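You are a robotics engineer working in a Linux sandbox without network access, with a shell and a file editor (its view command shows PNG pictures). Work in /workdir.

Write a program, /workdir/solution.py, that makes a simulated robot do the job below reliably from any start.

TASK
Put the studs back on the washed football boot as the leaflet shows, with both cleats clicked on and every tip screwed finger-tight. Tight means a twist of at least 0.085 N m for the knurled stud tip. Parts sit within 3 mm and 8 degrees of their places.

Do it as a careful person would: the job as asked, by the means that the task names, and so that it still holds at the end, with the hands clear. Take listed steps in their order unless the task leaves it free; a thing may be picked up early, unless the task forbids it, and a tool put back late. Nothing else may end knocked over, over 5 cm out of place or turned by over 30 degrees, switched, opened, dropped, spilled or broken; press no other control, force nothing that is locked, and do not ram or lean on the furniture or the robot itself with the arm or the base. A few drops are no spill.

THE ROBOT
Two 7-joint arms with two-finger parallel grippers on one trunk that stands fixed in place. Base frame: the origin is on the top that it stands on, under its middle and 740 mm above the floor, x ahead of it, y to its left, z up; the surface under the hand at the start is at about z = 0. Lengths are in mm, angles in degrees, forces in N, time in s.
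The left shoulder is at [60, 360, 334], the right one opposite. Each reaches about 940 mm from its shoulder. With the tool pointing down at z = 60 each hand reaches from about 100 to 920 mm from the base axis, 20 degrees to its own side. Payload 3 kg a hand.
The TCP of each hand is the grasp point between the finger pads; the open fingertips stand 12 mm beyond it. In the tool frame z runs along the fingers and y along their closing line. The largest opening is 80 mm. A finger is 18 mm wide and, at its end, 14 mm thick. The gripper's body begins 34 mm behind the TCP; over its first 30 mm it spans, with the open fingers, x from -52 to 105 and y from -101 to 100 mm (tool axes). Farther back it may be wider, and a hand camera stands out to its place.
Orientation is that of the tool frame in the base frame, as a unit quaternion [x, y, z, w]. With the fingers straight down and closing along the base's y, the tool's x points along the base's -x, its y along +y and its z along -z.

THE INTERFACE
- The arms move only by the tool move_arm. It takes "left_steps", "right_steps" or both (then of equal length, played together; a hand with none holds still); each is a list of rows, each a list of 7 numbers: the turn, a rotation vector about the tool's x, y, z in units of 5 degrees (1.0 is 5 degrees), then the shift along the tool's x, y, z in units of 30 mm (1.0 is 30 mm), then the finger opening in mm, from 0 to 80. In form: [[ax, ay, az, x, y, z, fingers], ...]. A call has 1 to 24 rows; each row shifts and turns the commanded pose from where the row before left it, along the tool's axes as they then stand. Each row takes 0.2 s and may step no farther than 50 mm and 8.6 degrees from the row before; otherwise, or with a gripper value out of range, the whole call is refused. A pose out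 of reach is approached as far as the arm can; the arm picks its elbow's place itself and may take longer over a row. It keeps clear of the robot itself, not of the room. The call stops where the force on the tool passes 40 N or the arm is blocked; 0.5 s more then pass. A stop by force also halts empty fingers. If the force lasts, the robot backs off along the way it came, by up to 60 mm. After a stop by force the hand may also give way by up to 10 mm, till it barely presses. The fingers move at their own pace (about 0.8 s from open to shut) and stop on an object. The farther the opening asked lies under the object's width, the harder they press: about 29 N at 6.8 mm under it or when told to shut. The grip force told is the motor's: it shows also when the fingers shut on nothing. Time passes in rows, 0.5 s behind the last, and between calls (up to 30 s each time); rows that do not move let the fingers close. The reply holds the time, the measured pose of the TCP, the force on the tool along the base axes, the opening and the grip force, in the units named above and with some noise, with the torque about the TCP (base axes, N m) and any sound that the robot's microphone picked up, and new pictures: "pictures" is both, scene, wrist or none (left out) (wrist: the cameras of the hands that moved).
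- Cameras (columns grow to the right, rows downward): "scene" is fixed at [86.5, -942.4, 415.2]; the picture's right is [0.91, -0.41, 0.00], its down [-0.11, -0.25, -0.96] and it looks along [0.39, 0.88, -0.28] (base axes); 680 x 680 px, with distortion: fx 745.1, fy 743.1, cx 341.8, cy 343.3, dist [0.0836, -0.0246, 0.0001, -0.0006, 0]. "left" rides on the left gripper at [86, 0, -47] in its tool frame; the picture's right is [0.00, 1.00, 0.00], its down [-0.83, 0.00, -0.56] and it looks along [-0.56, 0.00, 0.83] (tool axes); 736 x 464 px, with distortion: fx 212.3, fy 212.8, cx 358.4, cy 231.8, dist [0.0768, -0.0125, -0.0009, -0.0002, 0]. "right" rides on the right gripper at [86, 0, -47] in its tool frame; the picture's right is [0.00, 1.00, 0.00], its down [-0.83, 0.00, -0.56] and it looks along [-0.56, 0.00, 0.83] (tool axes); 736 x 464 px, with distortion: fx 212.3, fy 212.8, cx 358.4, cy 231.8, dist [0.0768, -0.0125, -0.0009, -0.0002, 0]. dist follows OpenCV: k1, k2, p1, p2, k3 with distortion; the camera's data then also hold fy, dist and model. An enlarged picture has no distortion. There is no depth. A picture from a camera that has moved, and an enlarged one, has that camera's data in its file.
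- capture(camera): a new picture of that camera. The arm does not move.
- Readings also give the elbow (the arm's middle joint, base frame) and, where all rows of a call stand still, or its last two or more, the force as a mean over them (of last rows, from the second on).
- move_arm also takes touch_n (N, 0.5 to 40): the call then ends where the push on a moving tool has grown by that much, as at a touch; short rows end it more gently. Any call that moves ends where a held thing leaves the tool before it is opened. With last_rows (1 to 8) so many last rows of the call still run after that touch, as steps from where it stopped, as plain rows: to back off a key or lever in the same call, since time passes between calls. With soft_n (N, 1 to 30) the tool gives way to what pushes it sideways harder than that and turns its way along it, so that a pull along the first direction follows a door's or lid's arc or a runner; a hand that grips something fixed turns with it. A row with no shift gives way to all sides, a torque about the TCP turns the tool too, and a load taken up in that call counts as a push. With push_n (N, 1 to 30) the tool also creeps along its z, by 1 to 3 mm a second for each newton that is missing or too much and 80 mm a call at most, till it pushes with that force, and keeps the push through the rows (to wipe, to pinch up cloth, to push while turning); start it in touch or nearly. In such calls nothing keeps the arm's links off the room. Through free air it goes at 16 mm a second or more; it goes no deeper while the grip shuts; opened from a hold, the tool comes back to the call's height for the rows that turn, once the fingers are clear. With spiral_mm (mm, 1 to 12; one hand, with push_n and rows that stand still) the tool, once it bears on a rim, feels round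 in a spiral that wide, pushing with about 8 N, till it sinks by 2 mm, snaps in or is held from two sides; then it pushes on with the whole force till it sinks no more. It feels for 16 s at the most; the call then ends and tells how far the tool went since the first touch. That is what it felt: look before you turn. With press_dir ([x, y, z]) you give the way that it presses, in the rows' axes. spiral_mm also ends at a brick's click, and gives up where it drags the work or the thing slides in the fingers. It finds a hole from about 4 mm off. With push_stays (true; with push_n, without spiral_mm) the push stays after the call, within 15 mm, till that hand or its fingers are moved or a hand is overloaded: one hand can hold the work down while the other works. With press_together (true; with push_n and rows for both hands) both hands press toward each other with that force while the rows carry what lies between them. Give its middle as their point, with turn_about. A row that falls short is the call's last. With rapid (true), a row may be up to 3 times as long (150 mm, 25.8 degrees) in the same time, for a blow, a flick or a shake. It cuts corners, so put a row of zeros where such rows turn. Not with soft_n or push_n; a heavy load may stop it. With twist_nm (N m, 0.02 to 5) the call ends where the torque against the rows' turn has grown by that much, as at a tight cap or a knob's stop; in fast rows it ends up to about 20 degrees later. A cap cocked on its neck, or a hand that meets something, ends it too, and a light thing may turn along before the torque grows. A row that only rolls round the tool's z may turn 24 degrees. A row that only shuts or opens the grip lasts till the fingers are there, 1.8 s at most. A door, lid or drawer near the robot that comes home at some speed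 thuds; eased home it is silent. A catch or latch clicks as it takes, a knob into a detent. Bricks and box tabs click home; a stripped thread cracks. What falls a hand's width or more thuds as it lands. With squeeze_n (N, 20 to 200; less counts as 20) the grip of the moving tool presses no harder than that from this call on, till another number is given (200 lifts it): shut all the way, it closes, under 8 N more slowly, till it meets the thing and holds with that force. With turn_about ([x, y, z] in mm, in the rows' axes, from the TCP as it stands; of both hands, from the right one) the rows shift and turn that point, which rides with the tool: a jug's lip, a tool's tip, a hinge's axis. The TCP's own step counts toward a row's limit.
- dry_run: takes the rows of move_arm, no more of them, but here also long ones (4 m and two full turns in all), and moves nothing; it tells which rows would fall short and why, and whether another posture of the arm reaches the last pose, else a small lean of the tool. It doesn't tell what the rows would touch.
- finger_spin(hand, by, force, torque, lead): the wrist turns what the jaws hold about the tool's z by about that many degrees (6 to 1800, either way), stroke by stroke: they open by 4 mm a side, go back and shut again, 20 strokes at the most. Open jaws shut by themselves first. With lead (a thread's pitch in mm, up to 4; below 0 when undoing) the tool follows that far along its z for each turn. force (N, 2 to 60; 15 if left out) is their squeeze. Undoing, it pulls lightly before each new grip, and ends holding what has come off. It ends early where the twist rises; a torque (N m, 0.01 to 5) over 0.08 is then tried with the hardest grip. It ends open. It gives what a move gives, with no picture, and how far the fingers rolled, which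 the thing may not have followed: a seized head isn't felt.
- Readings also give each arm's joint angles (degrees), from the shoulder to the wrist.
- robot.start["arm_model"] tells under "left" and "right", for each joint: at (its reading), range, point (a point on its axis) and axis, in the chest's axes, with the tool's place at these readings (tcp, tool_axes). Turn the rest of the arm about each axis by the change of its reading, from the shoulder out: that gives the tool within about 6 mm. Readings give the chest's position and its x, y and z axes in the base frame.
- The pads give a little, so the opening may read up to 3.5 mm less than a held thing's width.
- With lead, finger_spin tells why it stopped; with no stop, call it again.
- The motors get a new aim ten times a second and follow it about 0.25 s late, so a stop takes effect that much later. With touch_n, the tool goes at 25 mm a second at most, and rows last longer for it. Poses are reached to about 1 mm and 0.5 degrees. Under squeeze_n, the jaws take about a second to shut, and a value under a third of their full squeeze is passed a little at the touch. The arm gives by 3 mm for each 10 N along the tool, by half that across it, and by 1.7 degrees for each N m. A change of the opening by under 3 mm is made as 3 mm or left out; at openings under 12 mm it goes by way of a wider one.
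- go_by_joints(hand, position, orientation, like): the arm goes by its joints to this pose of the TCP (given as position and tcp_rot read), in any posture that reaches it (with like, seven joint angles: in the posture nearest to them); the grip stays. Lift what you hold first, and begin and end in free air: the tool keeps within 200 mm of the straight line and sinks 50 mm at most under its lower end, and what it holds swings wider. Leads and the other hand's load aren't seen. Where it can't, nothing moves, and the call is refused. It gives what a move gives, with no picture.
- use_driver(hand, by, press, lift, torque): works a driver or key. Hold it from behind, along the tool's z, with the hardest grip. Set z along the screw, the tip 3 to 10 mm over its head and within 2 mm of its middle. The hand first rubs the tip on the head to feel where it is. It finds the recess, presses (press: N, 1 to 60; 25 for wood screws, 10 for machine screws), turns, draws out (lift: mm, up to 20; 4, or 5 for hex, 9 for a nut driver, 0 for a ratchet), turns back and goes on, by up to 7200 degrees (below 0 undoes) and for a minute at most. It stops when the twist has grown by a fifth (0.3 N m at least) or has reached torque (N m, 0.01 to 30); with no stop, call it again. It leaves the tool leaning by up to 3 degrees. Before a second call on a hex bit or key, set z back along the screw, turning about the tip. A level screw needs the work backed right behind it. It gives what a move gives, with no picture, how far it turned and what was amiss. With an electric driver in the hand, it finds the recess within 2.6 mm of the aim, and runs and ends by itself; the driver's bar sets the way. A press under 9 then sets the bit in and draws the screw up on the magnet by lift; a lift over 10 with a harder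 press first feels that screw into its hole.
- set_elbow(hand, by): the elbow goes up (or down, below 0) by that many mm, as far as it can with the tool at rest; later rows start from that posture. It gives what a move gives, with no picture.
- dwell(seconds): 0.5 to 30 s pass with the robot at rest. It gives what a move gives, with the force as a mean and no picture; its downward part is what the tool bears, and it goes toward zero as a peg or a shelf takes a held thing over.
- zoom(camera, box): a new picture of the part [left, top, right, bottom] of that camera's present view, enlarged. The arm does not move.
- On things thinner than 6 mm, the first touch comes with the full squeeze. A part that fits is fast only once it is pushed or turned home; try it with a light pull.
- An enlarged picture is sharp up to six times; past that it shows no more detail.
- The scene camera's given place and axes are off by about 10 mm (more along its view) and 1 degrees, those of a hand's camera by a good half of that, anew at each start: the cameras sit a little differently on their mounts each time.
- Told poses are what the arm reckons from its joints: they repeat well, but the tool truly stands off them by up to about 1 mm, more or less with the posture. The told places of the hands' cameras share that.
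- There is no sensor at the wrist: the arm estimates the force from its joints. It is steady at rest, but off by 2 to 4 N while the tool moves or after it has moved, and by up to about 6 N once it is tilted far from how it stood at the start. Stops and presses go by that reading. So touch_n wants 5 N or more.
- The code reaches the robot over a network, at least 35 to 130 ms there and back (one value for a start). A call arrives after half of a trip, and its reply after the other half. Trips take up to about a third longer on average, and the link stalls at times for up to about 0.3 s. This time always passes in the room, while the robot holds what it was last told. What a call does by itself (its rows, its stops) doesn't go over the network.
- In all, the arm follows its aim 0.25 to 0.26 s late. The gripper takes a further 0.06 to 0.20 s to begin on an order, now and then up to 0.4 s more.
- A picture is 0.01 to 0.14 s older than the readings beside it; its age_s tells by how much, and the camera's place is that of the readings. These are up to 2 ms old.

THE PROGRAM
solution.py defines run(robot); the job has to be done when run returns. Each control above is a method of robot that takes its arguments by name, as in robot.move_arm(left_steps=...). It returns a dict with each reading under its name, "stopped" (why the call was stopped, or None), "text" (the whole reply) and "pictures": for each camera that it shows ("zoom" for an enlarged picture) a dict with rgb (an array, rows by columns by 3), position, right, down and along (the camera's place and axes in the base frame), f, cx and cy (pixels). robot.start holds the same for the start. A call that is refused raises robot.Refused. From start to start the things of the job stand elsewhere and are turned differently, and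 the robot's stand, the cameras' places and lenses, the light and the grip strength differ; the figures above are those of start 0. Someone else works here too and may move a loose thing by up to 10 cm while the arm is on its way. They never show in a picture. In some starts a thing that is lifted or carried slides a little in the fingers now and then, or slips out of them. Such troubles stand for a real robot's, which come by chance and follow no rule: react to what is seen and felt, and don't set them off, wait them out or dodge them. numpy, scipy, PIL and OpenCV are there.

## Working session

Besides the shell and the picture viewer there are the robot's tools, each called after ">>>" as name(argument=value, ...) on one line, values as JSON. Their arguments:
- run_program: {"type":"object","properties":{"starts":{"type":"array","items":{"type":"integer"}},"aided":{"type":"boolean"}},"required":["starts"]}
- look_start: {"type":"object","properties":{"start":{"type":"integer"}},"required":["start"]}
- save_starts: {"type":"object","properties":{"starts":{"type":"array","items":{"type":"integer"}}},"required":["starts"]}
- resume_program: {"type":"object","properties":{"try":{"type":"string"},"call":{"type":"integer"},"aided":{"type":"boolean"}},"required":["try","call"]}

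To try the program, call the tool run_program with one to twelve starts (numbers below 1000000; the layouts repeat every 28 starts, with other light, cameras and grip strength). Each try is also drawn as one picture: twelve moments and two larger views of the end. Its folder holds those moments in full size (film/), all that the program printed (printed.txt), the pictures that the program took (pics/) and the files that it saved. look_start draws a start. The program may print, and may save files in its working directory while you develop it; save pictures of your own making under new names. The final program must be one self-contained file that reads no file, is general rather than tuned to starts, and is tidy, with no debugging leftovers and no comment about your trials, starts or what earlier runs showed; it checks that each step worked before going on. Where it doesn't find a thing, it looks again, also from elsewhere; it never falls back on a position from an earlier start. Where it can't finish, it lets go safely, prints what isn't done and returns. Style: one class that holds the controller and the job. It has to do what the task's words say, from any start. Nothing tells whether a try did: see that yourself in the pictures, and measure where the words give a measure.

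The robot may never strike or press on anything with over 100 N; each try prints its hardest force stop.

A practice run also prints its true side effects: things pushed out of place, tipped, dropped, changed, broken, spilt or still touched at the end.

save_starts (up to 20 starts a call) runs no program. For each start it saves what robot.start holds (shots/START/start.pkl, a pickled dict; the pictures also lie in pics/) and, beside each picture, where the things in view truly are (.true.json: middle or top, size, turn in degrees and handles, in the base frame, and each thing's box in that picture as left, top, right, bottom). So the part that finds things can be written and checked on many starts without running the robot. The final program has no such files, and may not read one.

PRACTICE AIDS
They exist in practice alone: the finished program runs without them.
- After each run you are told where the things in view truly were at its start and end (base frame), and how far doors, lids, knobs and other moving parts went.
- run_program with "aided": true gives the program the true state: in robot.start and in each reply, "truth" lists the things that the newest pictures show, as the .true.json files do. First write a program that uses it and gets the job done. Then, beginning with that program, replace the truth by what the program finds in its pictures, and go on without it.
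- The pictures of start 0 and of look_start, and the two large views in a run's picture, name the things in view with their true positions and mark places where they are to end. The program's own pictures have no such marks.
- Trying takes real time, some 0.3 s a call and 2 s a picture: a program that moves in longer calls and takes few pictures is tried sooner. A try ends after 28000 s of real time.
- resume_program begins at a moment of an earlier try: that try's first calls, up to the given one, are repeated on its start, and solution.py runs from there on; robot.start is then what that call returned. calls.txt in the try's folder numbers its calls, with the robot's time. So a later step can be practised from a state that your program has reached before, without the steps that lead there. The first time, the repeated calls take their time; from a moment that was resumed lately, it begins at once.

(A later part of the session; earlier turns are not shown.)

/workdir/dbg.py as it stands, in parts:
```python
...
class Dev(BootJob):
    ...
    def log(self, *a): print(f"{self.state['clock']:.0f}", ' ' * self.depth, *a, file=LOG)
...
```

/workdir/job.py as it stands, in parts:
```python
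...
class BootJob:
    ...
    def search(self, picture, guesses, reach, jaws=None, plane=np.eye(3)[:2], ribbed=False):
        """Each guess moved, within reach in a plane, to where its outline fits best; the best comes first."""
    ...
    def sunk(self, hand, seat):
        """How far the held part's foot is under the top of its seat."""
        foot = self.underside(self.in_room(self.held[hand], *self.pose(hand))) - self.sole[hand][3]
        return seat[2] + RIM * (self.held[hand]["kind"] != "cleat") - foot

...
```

>>> run_program(starts=[158,142,165,154,150,141,166,163,119,133,136,139])

```text
start 158: the program ran to its end; ended at 2290 s after 1232 calls; force stops 0; side effects: none; picture: runs/047_start158/film.png
truly, at the start (base frame, mm): orange stud collar middle [214.0, 276.0, 21.0], turned -121.0 degrees; orange stud collar middle [188.0, 233.0, 21.0], turned -121.0 degrees; white stud collar middle [162.0, 190.0, 20.0], turned -121.0 degrees; white stud collar middle [136.0, 148.0, 20.0], turned -121.0 degrees; white stud collar middle [257.0, 249.0, 20.0], turned -121.0 degrees; white stud collar middle [230.0, 207.0, 20.0], turned -121.0 degrees; blue cleat middle [437.0, 224.0, 7.0], turned -111.0 degrees; blue cleat middle [444.0, 82.0, 7.0], turned -44.0 degrees; knurled stud tip middle [352.0, -110.0, 8.0], turned -116.0 degrees; knurled stud tip middle [414.0, -301.0, 8.0], turned 33.0 degrees; knurled stud tip middle [352.0, -197.0, 8.0], turned 24.0 degrees; knurled stud tip middle [186.0, -174.0, 8.0], turned 99.0 degrees; knurled stud tip middle [402.0, -95.0, 8.0], turned 142.0 degrees; knurled stud tip middle [276.0, -220.0, 8.0], turned 80.0 degrees; boot leaflet middle [581.0, -274.0, 133.0], turned -82.0 degrees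; football boot middle [290.0, -50.0, 96.0], turned -90.0 degrees
truly, at the end (base frame, mm): orange stud collar middle [312.0, 43.0, 149.0], turned 143.0 degrees; orange stud collar middle [270.0, 43.0, 149.0], turned -153.0 degrees; white stud collar middle [262.0, -53.0, 147.0], turned -68.0 degrees; white stud collar middle [317.0, -53.0, 147.0], turned 162.0 degrees; white stud collar middle [318.0, -99.0, 147.0], turned 77.0 degrees; white stud collar middle [260.0, -97.0, 147.0], turned -49.0 degrees; blue cleat middle [286.0, -138.0, 150.0], turned -73.0 degrees; blue cleat middle [289.0, -76.0, 150.0], turned 46.0 degrees; knurled stud tip middle [311.0, 43.0, 156.0], turned 141.0 degrees; knurled stud tip middle [317.0, -53.0, 153.0], turned -71.0 degrees; knurled stud tip middle [269.0, 43.0, 156.0], turned -124.0 degrees; knurled stud tip middle [318.0, -98.0, 152.0], turned -72.0 degrees; knurled stud tip middle [261.0, -53.0, 153.0], turned 125.0 degrees; knurled stud tip middle [260.0, -98.0, 152.0], turned -76.0 degrees
Trying again: the tip slipped out of the fingers
Trying again: the tip slipped out of the fingers
Trying again: the tip slipped out of the fingers
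All studs are on the boot.
clock 2290.3 done 14

start 142: the program ran to its end; ended at 2575 s after 1451 calls; force stops 0; side effects: none; picture: runs/047_start142/film.png
truly, at the start (base frame, mm): orange stud collar middle [355.0, 288.0, 21.0], turned -110.0 degrees; orange stud collar middle [338.0, 240.0, 21.0], turned -110.0 degrees; white stud collar middle [321.0, 193.0, 20.0], turned -110.0 degrees; white stud collar middle [304.0, 146.0, 20.0], turned -110.0 degrees; white stud collar middle [402.0, 271.0, 20.0], turned -110.0 degrees; white stud collar middle [385.0, 224.0, 20.0], turned -110.0 degrees; blue cleat middle [236.0, 282.0, 7.0], turned -141.0 degrees; blue cleat middle [201.0, -29.0, 7.0], turned 14.0 degrees; knurled stud tip middle [315.0, -468.0, 8.0], turned -54.0 degrees; knurled stud tip middle [385.0, -225.0, 8.0], turned 161.0 degrees; knurled stud tip middle [203.0, -172.0, 8.0], turned -131.0 degrees; knurled stud tip middle [434.0, -143.0, 8.0], turned -84.0 degrees; boot leaflet middle [513.0, -442.0, 133.0], turned -89.0 degrees; football boot middle [290.0, -100.0, 96.0], turned -90.0 degrees
truly, at the end (base frame, mm): orange stud collar middle [315.0, -11.0, 149.0], turned 121.0 degrees; orange stud collar middle [273.0, -9.0, 149.0], turned -138.0 degrees; white stud collar middle [319.0, -105.0, 147.0], turned 12.0 degrees; white stud collar middle [263.0, -104.0, 147.0], turned 128.0 degrees; white stud collar middle [318.0, -151.0, 147.0], turned 106.0 degrees; white stud collar middle [260.0, -149.0, 147.0], turned -167.0 degrees; blue cleat middle [290.0, -127.0, 150.0], turned 33.0 degrees; blue cleat middle [284.0, -190.0, 150.0], turned -172.0 degrees; knurled stud tip middle [260.0,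 -149.0, 152.0], turned 165.0 degrees; knurled stud tip middle [315.0, -10.0, 156.0], turned 49.0 degrees; knurled stud tip middle [262.0, -104.0, 153.0], turned 115.0 degrees; knurled stud tip middle [318.0, -106.0, 153.0], turned -66.0 degrees; knurled stud tip middle [318.0, -151.0, 152.0], turned -141.0 degrees; knurled stud tip middle [273.0, -8.0, 156.0], turned 145.0 degrees
Trying again: the tip slipped out of the fingers
Trying again: the white collar slipped out of the fingers
Trying again: no tip is to be found within reach
Trying again: no tip is to be found within reach
All studs are on the boot.
clock 2575.2 done 14

start 165: the program ran to its end; ended at 4152 s after 2692 calls; force stops 0; side effects: none; picture: runs/047_start165/film.png
truly, at the start (base frame, mm): orange stud collar middle [145.0, 237.0, 21.0], turned -74.0 degrees; orange stud collar middle [159.0, 188.0, 21.0], turned -74.0 degrees; white stud collar middle [172.0, 140.0, 20.0], turned -74.0 degrees; white stud collar middle [186.0, 92.0, 20.0], turned -74.0 degrees; white stud collar middle [193.0, 250.0, 20.0], turned -74.0 degrees; white stud collar middle [207.0, 202.0, 20.0], turned -74.0 degrees; boot leaflet middle [511.0, -423.0, 133.0], turned -92.0 degrees
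truly, at the end (base frame, mm): orange stud collar middle [214.0, -61.0, 149.0], turned -42.0 degrees; orange stud collar middle [172.0, -59.0, 149.0], turned -151.0 degrees; white stud collar middle [218.0, -157.0, 147.0], turned 25.0 degrees; white stud collar middle [162.0, -155.0, 147.0], turned -179.0 degrees; white stud collar middle [217.0, -202.0, 146.0], turned 58.0 degrees; white stud collar middle [159.0, -200.0, 147.0], turned 44.0 degrees; blue cleat middle [189.0, -178.0, 150.0], turned 62.0 degrees; blue cleat middle [184.0, -241.0, 150.0], turned -13.0 degrees; knurled stud tip middle [172.0, -59.0, 156.0], turned 105.0 degrees; knurled stud tip middle [160.0, -200.0, 152.0], turned -121.0 degrees; knurled stud tip middle [162.0, -155.0, 153.0], turned -11.0 degrees; knurled stud tip middle [214.0, -61.0, 156.0], turned 67.0 degrees; knurled stud tip middle [44.0, 260.0, 7.0], turned -96.0 degrees; knurled stud tip middle [218.0, -157.0, 153.0], turned 12.0 degrees
Trying again: the tip does not stand in its bush
Trying again: no tip is to be found within reach
Trying again: no tip is to be found within reach
Trying again: no tip is to be found within reach
Trying again: no tip is to be found within reach
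Trying again: no tip is to be found within reach
Trying again: no tip is to be found within reach
Trying again: no tip is to be found within reach
Giving up: no tip is to be found within reach
Not fitted: tip
clock 4152.3 done 13

start 154: the program ran to its end; ended at 2568 s after 1121 calls; force stops 0; side effects: none; picture: runs/047_start154/film.png
truly, at the start (base frame, mm): orange stud collar middle [381.0, 212.0, 21.0], turned -130.0 degrees; orange stud collar middle [349.0, 174.0, 21.0], turned -130.0 degrees; white stud collar middle [317.0, 135.0, 20.0], turned -130.0 degrees; white stud collar middle [285.0, 97.0, 20.0], turned -130.0 degrees; white stud collar middle [420.0, 180.0, 20.0], turned -130.0 degrees; white stud collar middle [388.0, 142.0, 20.0], turned -130.0 degrees; blue cleat middle [210.0, -98.0, 7.0], turned -94.0 degrees; blue cleat middle [236.0, -239.0, 7.0], turned -20.0 degrees; knurled stud tip middle [335.0, -522.0, 8.0], turned -105.0 degrees; knurled stud tip middle [259.0, -77.0, 18.0], turned -143.0 degrees; knurled stud tip middle [400.0, -261.0, 8.0], turned 6.0 degrees; knurled stud tip middle [375.0, -158.0, 8.0], turned -97.0 degrees; knurled stud tip middle [300.0, -496.0, 8.0], turned 85.0 degrees; knurled stud tip middle [272.0, -530.0, 8.0], turned 158.0 degrees; boot leaflet middle [566.0, -318.0, 133.0], turned -89.0 degrees; drilled block middle [355.0, -335.0, 9.0], turned -80.0 degrees
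truly, at the end (base frame, mm): orange stud collar middle [314.0, -58.0, 149.0], turned 143.0 degrees; orange stud collar middle [272.0, -58.0, 149.0], turned 105.0 degrees; white stud collar middle [263.0, -154.0, 147.0], turned 131.0 degrees; white stud collar middle [318.0, -199.0, 147.0], turned -80.0 degrees; white stud collar middle [261.0, -199.0, 147.0], turned -155.0 degrees; white stud collar middle [318.0, -154.0, 147.0], turned -24.0 degrees; blue cleat middle [286.0, -239.0, 150.0], turned -125.0 degrees; blue cleat middle [290.0, -177.0, 150.0], turned 10.0 degrees; knurled stud tip middle [263.0, -154.0, 153.0], turned 89.0 degrees; knurled stud tip middle [319.0, -200.0, 152.0], turned 76.0 degrees; knurled stud tip middle [313.0, -58.0, 156.0], turned 56.0 degrees; knurled stud tip middle [271.0, -58.0, 156.0], turned 51.0 degrees; knurled stud tip middle [261.0, -199.0, 152.0], turned -56.0 degrees; knurled stud tip middle [319.0, -155.0, 153.0], turned 98.0 degrees
Trying again: there is no free way for the right arm
All studs are on the boot.
clock 2568.4 done 14

start 150: the program ran to its end; ended at 2062 s after 1109 calls; force stops 0; side effects: none; picture: runs/047_start150/film.png
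truly, at the start (base frame, mm): orange stud collar middle [295.0, 537.0, 21.0], turned -90.0 degrees; orange stud collar middle [295.0, 487.0, 21.0], turned -90.0 degrees; white stud collar middle [295.0, 437.0, 20.0], turned -90.0 degrees; white stud collar middle [296.0, 387.0, 20.0], turned -90.0 degrees; white stud collar middle [345.0, 537.0, 20.0], turned -90.0 degrees; white stud collar middle [345.0, 487.0, 20.0], turned -90.0 degrees; blue cleat middle [411.0, 335.0, 7.0], turned -131.0 degrees; blue cleat middle [251.0, 513.0, 7.0], turned -58.0 degrees; knurled stud tip middle [369.0, 76.0, 8.0], turned -46.0 degrees; knurled stud tip middle [231.0, 213.0, 8.0], turned -11.0 degrees; knurled stud tip middle [264.0, -243.0, 8.0], turned -3.0 degrees; knurled stud tip middle [239.0, -128.0, 8.0], turned -88.0 degrees; knurled stud tip middle [315.0, -4.0, 8.0], turned 90.0 degrees; knurled stud tip middle [219.0, 84.0, 8.0], turned -89.0 degrees; boot leaflet middle [528.0, -95.0, 133.0], turned -86.0 degrees; peg board middle [320.0, 462.0, 10.0], turned -90.0 degrees
truly, at the end (base frame, mm): orange stud collar middle [312.0, 242.0, 149.0], turned -36.0 degrees; orange stud collar middle [270.0, 243.0, 149.0], turned 45.0 degrees; white stud collar middle [261.0, 102.0, 147.0], turned -136.0 degrees; white stud collar middle [262.0, 147.0, 147.0], turned -176.0 degrees; white stud collar middle [317.0, 147.0, 147.0], turned 57.0 degrees; white stud collar middle [318.0, 101.0, 147.0], turned 75.0 degrees; blue cleat middle [290.0, 124.0, 150.0], turned 139.0 degrees; blue cleat middle [286.0, 62.0, 150.0], turned 64.0 degrees; knurled stud tip middle [312.0, 243.0, 156.0], turned 113.0 degrees; knurled stud tip middle [270.0, 243.0, 156.0], turned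 174.0 degrees; knurled stud tip middle [318.0, 146.0, 153.0], turned 174.0 degrees; knurled stud tip middle [260.0, 102.0, 152.0], turned 106.0 degrees; knurled stud tip middle [262.0, 147.0, 153.0], turned -101.0 degrees; knurled stud tip middle [318.0, 101.0, 152.0], turned 120.0 degrees
Trying again: the right hand met something
All studs are on the boot.
clock 2062.1 done 14

start 141: the program ran to its end; ended at 2029 s after 1066 calls; force stops 0; side effects: none; picture: runs/047_start141/film.png
truly, at the start (base frame, mm): orange stud collar middle [375.0, 419.0, 21.0], turned -114.0 degrees; orange stud collar middle [354.0, 373.0, 21.0], turned -114.0 degrees; white stud collar middle [334.0, 327.0, 20.0], turned -114.0 degrees; white stud collar middle [313.0, 282.0, 20.0], turned -114.0 degrees; white stud collar middle [421.0, 398.0, 20.0], turned -114.0 degrees; white stud collar middle [400.0, 353.0, 20.0], turned -114.0 degrees; blue cleat middle [157.0, 209.0, 7.0], turned -35.0 degrees; blue cleat middle [186.0, 419.0, 7.0], turned -42.0 degrees; knurled stud tip middle [149.0, -261.0, 8.0], turned 63.0 degrees; knurled stud tip middle [168.0, 82.0, 8.0], turned -78.0 degrees; knurled stud tip middle [176.0, -315.0, 8.0], turned 58.0 degrees; knurled stud tip middle [358.0, -307.0, 8.0], turned 95.0 degrees; boot leaflet middle [532.0, -119.0, 133.0], turned -74.0 degrees; peg board middle [367.0, 340.0, 10.0], turned -114.0 degrees
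truly, at the end (base frame, mm): orange stud collar middle [261.0, 142.0, 149.0], turned 163.0 degrees; orange stud collar middle [218.0, 143.0, 149.0], turned -55.0 degrees; white stud collar middle [209.0, 2.0, 147.0], turned -34.0 degrees; white stud collar middle [210.0, 47.0, 147.0], turned 143.0 degrees; white stud collar middle [266.0, 46.0, 147.0], turned -138.0 degrees; white stud collar middle [267.0, 2.0, 147.0], turned 52.0 degrees; blue cleat middle [239.0, 24.0, 150.0], turned 131.0 degrees; blue cleat middle [235.0, -38.0, 150.0], turned 65.0 degrees; knurled stud tip middle [268.0, 1.0, 152.0], turned 137.0 degrees; knurled stud tip middle [261.0, 142.0, 156.0], turned -78.0 degrees; knurled stud tip middle [219.0, 143.0, 156.0], turned -24.0 degrees; knurled stud tip middle [210.0, 2.0, 153.0], turned 47.0 degrees; knurled stud tip middle [211.0, 47.0, 153.0], turned 116.0 degrees; knurled stud tip middle [267.0, 46.0, 153.0], turned -139.0 degrees
Trying again: the orange collar slipped out of the fingers
Trying again: the orange collar slipped out of the fingers
Trying again: the white collar slipped out of the fingers
All studs are on the boot.
clock 2029.2 done 14

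start 166: the program ran to its end; ended at 2149 s after 1094 calls; force stops 0; side effects: none; picture: runs/047_start166/film.png
truly, at the start (base frame, mm): orange stud collar middle [313.0, 352.0, 21.0], turned -125.0 degrees; orange stud collar middle [285.0, 311.0, 21.0], turned -125.0 degrees; white stud collar middle [256.0, 270.0, 20.0], turned -125.0 degrees; white stud collar middle [228.0, 229.0, 20.0], turned -125.0 degrees; white stud collar middle [354.0, 323.0, 20.0], turned -125.0 degrees; white stud collar middle [326.0, 282.0, 20.0], turned -125.0 degrees; blue cleat middle [225.0, 188.0, 7.0], turned 46.0 degrees; blue cleat middle [127.0, 183.0, 7.0], turned 33.0 degrees; knurled stud tip middle [166.0, 190.0, 7.0], turned 167.0 degrees; knurled stud tip middle [249.0, -174.0, 8.0], turned 70.0 degrees; knurled stud tip middle [120.0, -240.0, 8.0], turned 96.0 degrees; knurled stud tip middle [134.0, -157.0, 8.0], turned 52.0 degrees; knurled stud tip middle [322.0, -66.0, 8.0], turned -115.0 degrees; knurled stud tip middle [226.0, -382.0, 8.0], turned -116.0 degrees; boot leaflet middle [511.0, -215.0, 133.0], turned -97.0 degrees; football boot middle [190.0, 0.0, 96.0], turned -90.0 degrees
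truly, at the end (base frame, mm): orange stud collar middle [213.0, 92.0, 149.0], turned 144.0 degrees; orange stud collar middle [172.0, 93.0, 149.0], turned 174.0 degrees; white stud collar middle [163.0, -2.0, 147.0], turned -104.0 degrees; white stud collar middle [218.0, -3.0, 147.0], turned 140.0 degrees; white stud collar middle [219.0, -49.0, 147.0], turned 45.0 degrees; white stud collar middle [161.0, -48.0, 147.0], turned -113.0 degrees; blue cleat middle [186.0, -88.0, 150.0], turned 82.0 degrees; blue cleat middle [190.0, -26.0, 150.0], turned 40.0 degrees; knurled stud tip middle [219.0, -4.0, 153.0], turned 121.0 degrees; knurled stud tip middle [163.0, -3.0, 153.0], turned 65.0 degrees; knurled stud tip middle [172.0, 93.0, 156.0], turned -134.0 degrees; knurled stud tip middle [219.0, -49.0, 152.0], turned -35.0 degrees; knurled stud tip middle [214.0, 92.0, 156.0], turned -60.0 degrees; knurled stud tip middle [161.0, -48.0, 152.0], turned -59.0 degrees
All studs are on the boot.
clock 2149.0 done 14

start 163: the program ran to its end; ended at 2023 s after 1037 calls; force stops 0; side effects: none; picture: runs/047_start163/film.png
truly, at the start (base frame, mm): orange stud collar middle [209.0, 299.0, 21.0], turned -108.0 degrees; orange stud collar middle [193.0, 252.0, 21.0], turned -108.0 degrees; white stud collar middle [177.0, 204.0, 20.0], turned -108.0 degrees; white stud collar middle [162.0, 157.0, 20.0], turned -108.0 degrees; white stud collar middle [256.0, 284.0, 20.0], turned -108.0 degrees; white stud collar middle [240.0, 236.0, 20.0], turned -108.0 degrees; blue cleat middle [388.0, 105.0, 7.0], turned -163.0 degrees; blue cleat middle [369.0, 13.0, 7.0], turned -34.0 degrees; knurled stud tip middle [180.0, -310.0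, 8.0], turned 9.0 degrees; knurled stud tip middle [365.0, -441.0, 8.0], turned -120.0 degrees; knurled stud tip middle [351.0, -113.0, 8.0], turned 28.0 degrees; boot leaflet middle [514.0, -338.0, 133.0], turned -96.0 degrees; football boot middle [240.0, -100.0, 96.0], turned -90.0 degrees
truly, at the end (base frame, mm): orange stud collar middle [265.0, -11.0, 149.0], turned -68.0 degrees; orange stud collar middle [223.0, -9.0, 149.0], turned -129.0 degrees; white stud collar middle [213.0, -105.0, 147.0], turned -100.0 degrees; white stud collar middle [268.0, -152.0, 146.0], turned -42.0 degrees; white stud collar middle [209.0, -150.0, 146.0], turned -26.0 degrees; white stud collar middle [267.0, -107.0, 147.0], turned 135.0 degrees; blue cleat middle [234.0, -191.0, 150.0], turned -111.0 degrees; blue cleat middle [239.0, -128.0, 150.0], turned 27.0 degrees; knurled stud tip middle [212.0, -105.0, 153.0], turned -150.0 degrees; knurled stud tip middle [209.0, -150.0, 152.0], turned 58.0 degrees; knurled stud tip middle [223.0, -9.0, 156.0], turned -170.0 degrees; knurled stud tip middle [265.0, -11.0, 156.0], turned 130.0 degrees; knurled stud tip middle [267.0, -152.0, 152.0], turned -87.0 degrees; knurled stud tip middle [268.0, -107.0, 153.0], turned -158.0 degrees
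Trying again: the fingers met something beside the tip
Trying again: the fingers met something beside the tip
All studs are on the boot.
clock 2023.0 done 14

start 119: the program ran to its end; ended at 1792 s after 955 calls; force stops 0; side effects: none; picture: runs/047_start119/film.png
truly, at the start (base frame, mm): orange stud collar middle [363.0, 374.0, 21.0], turned -83.0 degrees; orange stud collar middle [369.0, 324.0, 21.0], turned -83.0 degrees; white stud collar middle [375.0, 275.0, 20.0], turned -83.0 degrees; white stud collar middle [381.0, 225.0, 20.0], turned -83.0 degrees; white stud collar middle [412.0, 380.0, 20.0], turned -83.0 degrees; white stud collar middle [419.0, 331.0, 20.0], turned -83.0 degrees; blue cleat middle [414.0, 25.0, 7.0], turned -27.0 degrees; blue cleat middle [372.0, 147.0, 7.0], turned -95.0 degrees; knurled stud tip middle [356.0, -307.0, 8.0], turned 119.0 degrees; knurled stud tip middle [219.0, -264.0, 8.0], turned -108.0 degrees; knurled stud tip middle [383.0, -48.0, 8.0], turned 106.0 degrees; knurled stud tip middle [408.0, -173.0, 8.0], turned 99.0 degrees; knurled stud tip middle [209.0, -64.0, 8.0], turned 126.0 degrees; boot leaflet middle [583.0, -150.0, 133.0], turned -88.0 degrees; peg board middle [397.0, 303.0, 10.0], turned -83.0 degrees; football boot middle [290.0, 50.0, 96.0], turned -90.0 degrees
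truly, at the end (base frame, mm): orange stud collar middle [313.0, 141.0, 149.0], turned 132.0 degrees; orange stud collar middle [271.0, 142.0, 149.0], turned 129.0 degrees; white stud collar middle [263.0, 46.0, 147.0], turned -140.0 degrees; white stud collar middle [318.0, 45.0, 147.0], turned 64.0 degrees; white stud collar middle [319.0, 0.0, 147.0], turned 9.0 degrees; white stud collar middle [261.0, 1.0, 147.0], turned -98.0 degrees; blue cleat middle [290.0, 23.0, 150.0], turned 35.0 degrees; blue cleat middle [286.0, -39.0, 150.0], turned -6.0 degrees; knurled stud tip middle [270.0, 142.0, 156.0], turned -104.0 degrees; knurled stud tip middle [312.0, 141.0, 156.0], turned 66.0 degrees; knurled stud tip middle [318.0, 45.0, 153.0], turned 37.0 degrees; knurled stud tip middle [319.0, 0.0, 152.0], turned 172.0 degrees; knurled stud tip middle [262.0, 46.0, 153.0], turned -2.0 degrees; knurled stud tip middle [261.0, 1.0, 152.0], turned 40.0 degrees
All studs are on the boot.
clock 1792.2 done 14

start 133: the program ran to its end; ended at 1971 s after 1036 calls; force stops 0; side effects: none; picture: runs/047_start133/film.png
truly, at the start (base frame, mm): orange stud collar middle [380.0, 406.0, 21.0], turned -88.0 degrees; orange stud collar middle [381.0, 356.0, 21.0], turned -88.0 degrees; white stud collar middle [383.0, 306.0, 20.0], turned -88.0 degrees; white stud collar middle [384.0, 256.0, 20.0], turned -88.0 degrees; white stud collar middle [430.0, 407.0, 20.0], turned -88.0 degrees; white stud collar middle [431.0, 357.0, 20.0], turned -88.0 degrees; blue cleat middle [423.0, 517.0, 7.0], turned 6.0 degrees; knurled stud tip middle [406.0, 189.0, 8.0], turned 38.0 degrees; knurled stud tip middle [349.0, -239.0, 8.0], turned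 -89.0 degrees; knurled stud tip middle [217.0, 33.0, 8.0], turned 77.0 degrees; knurled stud tip middle [413.0, 113.0, 8.0], turned 28.0 degrees; knurled stud tip middle [250.0, 16.0, 8.0], turned -39.0 degrees; knurled stud tip middle [254.0, -66.0, 8.0], turned -85.0 degrees; football boot middle [290.0, 150.0, 96.0], turned -90.0 degrees; boot leaflet middle [541.0, -180.0, 133.0], turned -86.0 degrees
truly, at the end (base frame, mm): orange stud collar middle [307.0, 239.0, 149.0], turned -54.0 degrees; orange stud collar middle [266.0, 238.0, 149.0], turned 179.0 degrees; white stud collar middle [260.0, 142.0, 147.0], turned -149.0 degrees; white stud collar middle [319.0, 99.0, 146.0], turned 85.0 degrees; white stud collar middle [260.0, 97.0, 146.0], turned -54.0 degrees; white stud collar middle [316.0, 143.0, 147.0], turned 100.0 degrees; blue cleat middle [287.0, 58.0, 150.0], turned -146.0 degrees; blue cleat middle [289.0, 120.0, 150.0], turned 25.0 degrees; knurled stud tip middle [319.0, 98.0, 152.0], turned -148.0 degrees; knurled stud tip middle [265.0, 238.0, 156.0], turned -36.0 degrees; knurled stud tip middle [316.0, 143.0, 152.0], turned 48.0 degrees; knurled stud tip middle [261.0, 97.0, 152.0], turned -169.0 degrees; knurled stud tip middle [261.0, 142.0, 153.0], turned -32.0 degrees; knurled stud tip middle [307.0, 239.0, 156.0], turned 121.0 degrees
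All studs are on the boot.
clock 1970.6 done 14

start 136: the program ran to its end; ended at 1752 s after 989 calls; force stops 0; side effects: none; picture: runs/047_start136/film.png
truly, at the start (base frame, mm): orange stud collar middle [286.0, 274.0, 21.0], turned -96.0 degrees; orange stud collar middle [281.0, 224.0, 21.0], turned -96.0 degrees; white stud collar middle [275.0, 174.0, 20.0], turned -96.0 degrees; white stud collar middle [270.0, 125.0, 20.0], turned -96.0 degrees; white stud collar middle [336.0, 269.0, 20.0], turned -96.0 degrees; white stud collar middle [330.0, 219.0, 20.0], turned -96.0 degrees; blue cleat middle [215.0, 171.0, 7.0], turned 52.0 degrees; blue cleat middle [385.0, 229.0, 7.0], turned 98.0 degrees; knurled stud tip middle [384.0, 48.0, 7.0], turned -95.0 degrees; knurled stud tip middle [213.0, -256.0, 8.0], turned 28.0 degrees; knurled stud tip middle [351.0, -191.0, 8.0], turned 152.0 degrees; knurled stud tip middle [296.0, -198.0, 8.0], turned 144.0 degrees; knurled stud tip middle [424.0, -92.0, 8.0], turned 47.0 degrees; knurled stud tip middle [439.0, -54.0, 8.0], turned -87.0 degrees; football boot middle [290.0, -50.0, 96.0], turned -90.0 degrees; boot leaflet middle [510.0, -399.0, 133.0], turned -83.0 degrees
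truly, at the end (base frame, mm): orange stud collar middle [310.0, 43.0, 149.0], turned 176.0 degrees; orange stud collar middle [268.0, 43.0, 149.0], turned -96.0 degrees; white stud collar middle [316.0, -53.0, 147.0], turned 32.0 degrees; white stud collar middle [318.0, -98.0, 147.0], turned -110.0 degrees; white stud collar middle [260.0, -98.0, 147.0], turned 2.0 degrees; white stud collar middle [261.0, -53.0, 147.0], turned -169.0 degrees; blue cleat middle [289.0, -76.0, 150.0], turned 2.0 degrees; blue cleat middle [286.0, -138.0, 150.0], turned 62.0 degrees; knurled stud tip middle [318.0, -98.0, 152.0], turned 150.0 degrees; knurled stud tip middle [309.0, 43.0, 156.0], turned -148.0 degrees; knurled stud tip middle [267.0, 43.0, 156.0], turned 21.0 degrees; knurled stud tip middle [260.0, -98.0, 152.0], turned 109.0 degrees; knurled stud tip middle [261.0, -53.0, 153.0], turned -114.0 degrees; knurled stud tip middle [317.0, -53.0, 153.0], turned 119.0 degrees
Trying again: the white collar slipped out of the fingers
All studs are on the boot.
clock 1751.9 done 14

start 139: the program ran to its end; ended at 1670 s after 925 calls; force stops 0; side effects: none; picture: runs/047_start139/film.png
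truly, at the start (base frame, mm): orange stud collar middle [275.0, 327.0, 21.0], turned -130.0 degrees; orange stud collar middle [243.0, 289.0, 21.0], turned -130.0 degrees; white stud collar middle [211.0, 250.0, 20.0], turned -130.0 degrees; white stud collar middle [180.0, 212.0, 20.0], turned -130.0 degrees; white stud collar middle [314.0, 295.0, 20.0], turned -130.0 degrees; white stud collar middle [282.0, 257.0, 20.0], turned -130.0 degrees; blue cleat middle [222.0, 6.0, 7.0], turned -4.0 degrees; blue cleat middle [205.0, 49.0, 7.0], turned -159.0 degrees; knurled stud tip middle [204.0, -124.0, 8.0], turned 115.0 degrees; knurled stud tip middle [424.0, -50.0, 8.0], turned -108.0 degrees; knurled stud tip middle [386.0, -138.0, 8.0], turned 43.0 degrees; knurled stud tip middle [237.0, -257.0, 8.0], turned 161.0 degrees; knurled stud tip middle [200.0, -307.0, 8.0], turned 92.0 degrees; boot leaflet middle [593.0, -263.0, 133.0], turned -96.0 degrees
truly, at the end (base frame, mm): orange stud collar middle [314.0, 42.0, 149.0], turned 133.0 degrees; orange stud collar middle [272.0, 43.0, 149.0], turned 176.0 degrees; white stud collar middle [261.0, -98.0, 147.0], turned -109.0 degrees; white stud collar middle [318.0, -54.0, 147.0], turned 130.0 degrees; white stud collar middle [318.0, -99.0, 147.0], turned 70.0 degrees; white stud collar middle [263.0, -53.0, 147.0], turned -112.0 degrees; blue cleat middle [290.0, -76.0, 150.0], turned -10.0 degrees; blue cleat middle [286.0, -138.0, 150.0], turned -162.0 degrees; knurled stud tip middle [319.0, -99.0, 152.0], turned -164.0 degrees; knurled stud tip middle [263.0, -53.0, 153.0], turned 71.0 degrees; knurled stud tip middle [261.0, -98.0, 152.0], turned -44.0 degrees; knurled stud tip middle [272.0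, 43.0, 156.0], turned -154.0 degrees; knurled stud tip middle [319.0, -54.0, 153.0], turned 97.0 degrees; knurled stud tip middle [314.0, 42.0, 156.0], turned -6.0 degrees
All studs are on the boot.
clock 1669.6 done 14
```

```bash
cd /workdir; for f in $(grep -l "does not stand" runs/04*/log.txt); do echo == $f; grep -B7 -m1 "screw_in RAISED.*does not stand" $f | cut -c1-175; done
```

```text
== runs/042_start63/log.txt
1898     descend [ 0.2  0.4 -0.3] 
1911     check_grip right -> (tip [-0.  -0.4 11.4]  0.60) k57 w12.7  
1911      bare [262.9  46.5 146.4] -> False  
1911     sight_seat right [-28.   -5.  146.4] -> [262.9  46.5 146.4] k58 w12.7  
1916       descend [-0.3 -0.1 -3.5] 
1918    offer right [-28.   -5.  146.4] -> None p[263.7  46.2 167.4] F[-0.7  2.2  1. ] w12.7 g36.3 sunk-0.8 held[-0.2 -0.4 11.1] 
1925    ! move_arm ['heard: thud'] None
1929   screw_in RAISED Trouble('the tip does not stand in its bush') p[263.7  46.3 167. ] F[-1.3  1.1  0.2] w0.0 g27.6
== runs/043_start102/log.txt
1462     descend [-0.1 -0.7  0.1] 
1473     check_grip right -> (tip [-0.7  0.7 10.8]  0.66) k51 w12.3  
1473      bare [261.5 -57.8 146.7] -> False  
1473     sight_seat right [-28.   -5.  146.4] -> [261.5 -57.8 146.7] k52 w12.3  
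1478       descend [-0.1 -0.2 -2.8] 
1480    offer right [-28.   -5.  146.4] -> None p[260.9 -57.1 167.5] F[ 0.3 -0.4 -2.1] w12.9 g38.2 sunk-0.9 held[ 0.   0.7 10.8] 
1487    ! move_arm ['heard: thud'] None
1489   screw_in RAISED Trouble('the tip does not stand in its bush') p[261.2 -57.2 166.9] F[ 1.6  2.  -2. ] w0.0 g29.8
== runs/047_start165/log.txt
784   examine left -> (tip [ 321.2 -187.5    8. ]  2.00) k31 w21.1  
791     descend [-0.8 -0.1 -0.2] 
803     check_grip left -> (tip [ 0.3  0.4 11.1]  0.67) k32 w12.4  
803      bare [210.3 -59.8 149.8] -> False  
803     sight_seat left [ 21.  91. 150.] -> [210.3 -59.8 149.8] k33 w12.4  
809       descend [ 0.3 -0.3 -3.3] 
811    offer left [ 21.  91. 150.] -> None p[210.6 -60.3 170.5] F[ 0.3  0.5 -0.9] w12.7 g31.7 sunk-0.5 held[ 0.7  0.4 11. ] 
832   screw_in RAISED Trouble('the tip does not stand in its bush') p[211.3 -62.  168.7] F[-0.7  1.1 -1.3] w0.0 g22.0
```

```bash
cd /workdir && python - <<'E'
import glob,re,numpy as np
rows=[]
for f in sorted(glob.glob('runs/04[02367]_*/log.txt')):
    Ls=open(f).read().split('\n')
    for i,l in enumerate(Ls):
        m=re.match(r'(\d+)    offer (\w+) \[(.*?)\] -> None p\[(.*?)\] F\[(.*?)\] w(\S+) g\S+ sunk(\S+) held\[(.*?)\]',l)
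        if m and float(m[6])<14 and abs(float(m[3].split()[0]))>10:
            nxt=next((x for x in Ls[i+1:i+12] if 'screw_in' in x),'')
            ss=next(x for x in Ls[i::-1] if 'sight_seat' in x); seat=np.array(re.search(r'-> \[(.*?)\]',ss)[1].split(),float)
            cg=next(x for x in Ls[i::-1] if 'check_grip' in x); c=re.search(r'\(tip \[(.*?)\] (\[.*?\])? ',cg)
            pf=np.array(re.search(r'p\[(.*?)\]',nxt)[1].split(),float); p=np.array(m[4].split(),float)
            rows.append((f[5:17],m[1],float(m[7]),'RAISED' in nxt,np.hypot(*(pf-p)[:2]),c[1],c[2],m[8],m[5]))
s=np.array([r[2] for r in rows]); print(len(s),np.histogram(s,np.arange(-2.5,3.1,.5))[0])
for r in rows:
    if r[3] or r[2]<-.7: print(r[0],r[1],r[2],'FAIL' if r[3] else '','%.1f'%r[4],r[5],r[6],'|',r[7],'|',r[8])
E
```

```text
314 [  3   3   5  13  37 129  96  23   2   3   0]
040_start74/ 335 -1.0  1.1  0.7  0.3 11.3 None |  0.6  0.3 11.  |  0.3 -0.3  1.3
042_start58/ 463 -2.1  2.0  0.7 -0.9 11.  None |  0.3 -0.9 10.9 | -0.7  0.3  2.7
042_start59/ 1093 -1.7  2.3  2.3 -0.7 10.6 None |  1.2 -0.7 10.5 | -1.4  0.   2. 
042_start59/ 1528 -0.8  1.8 -0.1 -0.7 11.1 None |  0.  -0.7 11.  | -0.4  0.4  0.7
042_start63/ 1918 -0.8 FAIL 0.1 -0.  -0.4 11.4 None | -0.2 -0.4 11.1 | -0.7  2.2  1. 
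042_start65/ 434 -1.3  1.1  0.7  0.5 10.8 None |  0.5  0.5 10.4 | -1.  -0.1  0.3
042_start69/ 554 -1.8  1.7  0.9 -0.3 11.2 None |  0.6 -0.3 10.7 | -0.4 -1.7  1.6
043_start102 1480 -0.9 FAIL 0.3 -0.7  0.7 10.8 None |  0.   0.7 10.8 |  0.3 -0.4 -2.1
043_start107 1294 -1.2  1.6 -0.1 -0.  10.2 None |  0.1 -0.  10.3 | -1.6  0.2  2.6
043_start93/ 524 -2.1  0.7 -0.1  0.1 11.1 None | -0.1  0.1 11.  |  0.5 -0.7  0.5
043_start93/ 660 -1.4  0.9 -0.4 -0.2 11.5 None | -0.6 -0.2 11.5 | 2.  1.5 1.5
043_start93/ 1029 -1.1  1.6  1.2 -0.3 10.9 None |  0.5 -0.3 10.6 |  0.9  0.5 -0.3
043_start93/ 1170 -2.5 FAIL 0.0  0.4  0.2 10.4 None | -0.1  0.2 10.4 | -0.9  1.  -0.9
043_start93/ 1405 -1.5  1.8  2.4 -0.4 11.  None |  1.1 -0.4 10.8 | -0.1  0.7 -0.6
046_start113 1740 -0.8  2.3  0.1 -0.2 10.7 None |  0.6 -0.2 10.6 | 0.1 1.4 0.6
046_start130 732 -0.8  2.0 -1.   0.3 10.8 None | -0.1  0.3 10.9 | -0.4  1.   1.5
046_start130 1287 -1.9  1.4  1.9  0.6 11.8 None |  0.4  0.6 11.4 | -1.4  1.3  1.7
047_start139 737 -0.8  0.7  1.3  0.3 10.5 [0.03, 0.0, -1.0] |  0.1  0.3 10.5 |  0.1 -1.3 -0.3
047_start139 1062 -1.0  1.1  1.6  0.1 11.  None |  0.4  0.1 10.7 | -0.3 -0.4  0.7
047_start141 1045 -0.8  2.0 -2.3  0.1 10.3 None | -1.1  0.1 10.1 | 4.2 0.  0.4
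047_start158 1738 -0.9  2.2 -0.6  0.  10.1 None |  0.3  0.  10.3 |  0.6  0.4 -0.2
047_start165 811 -0.5 FAIL 1.8  0.3  0.4 11.1 None |  0.7  0.4 11.  |  0.3  0.5 -0.9
```

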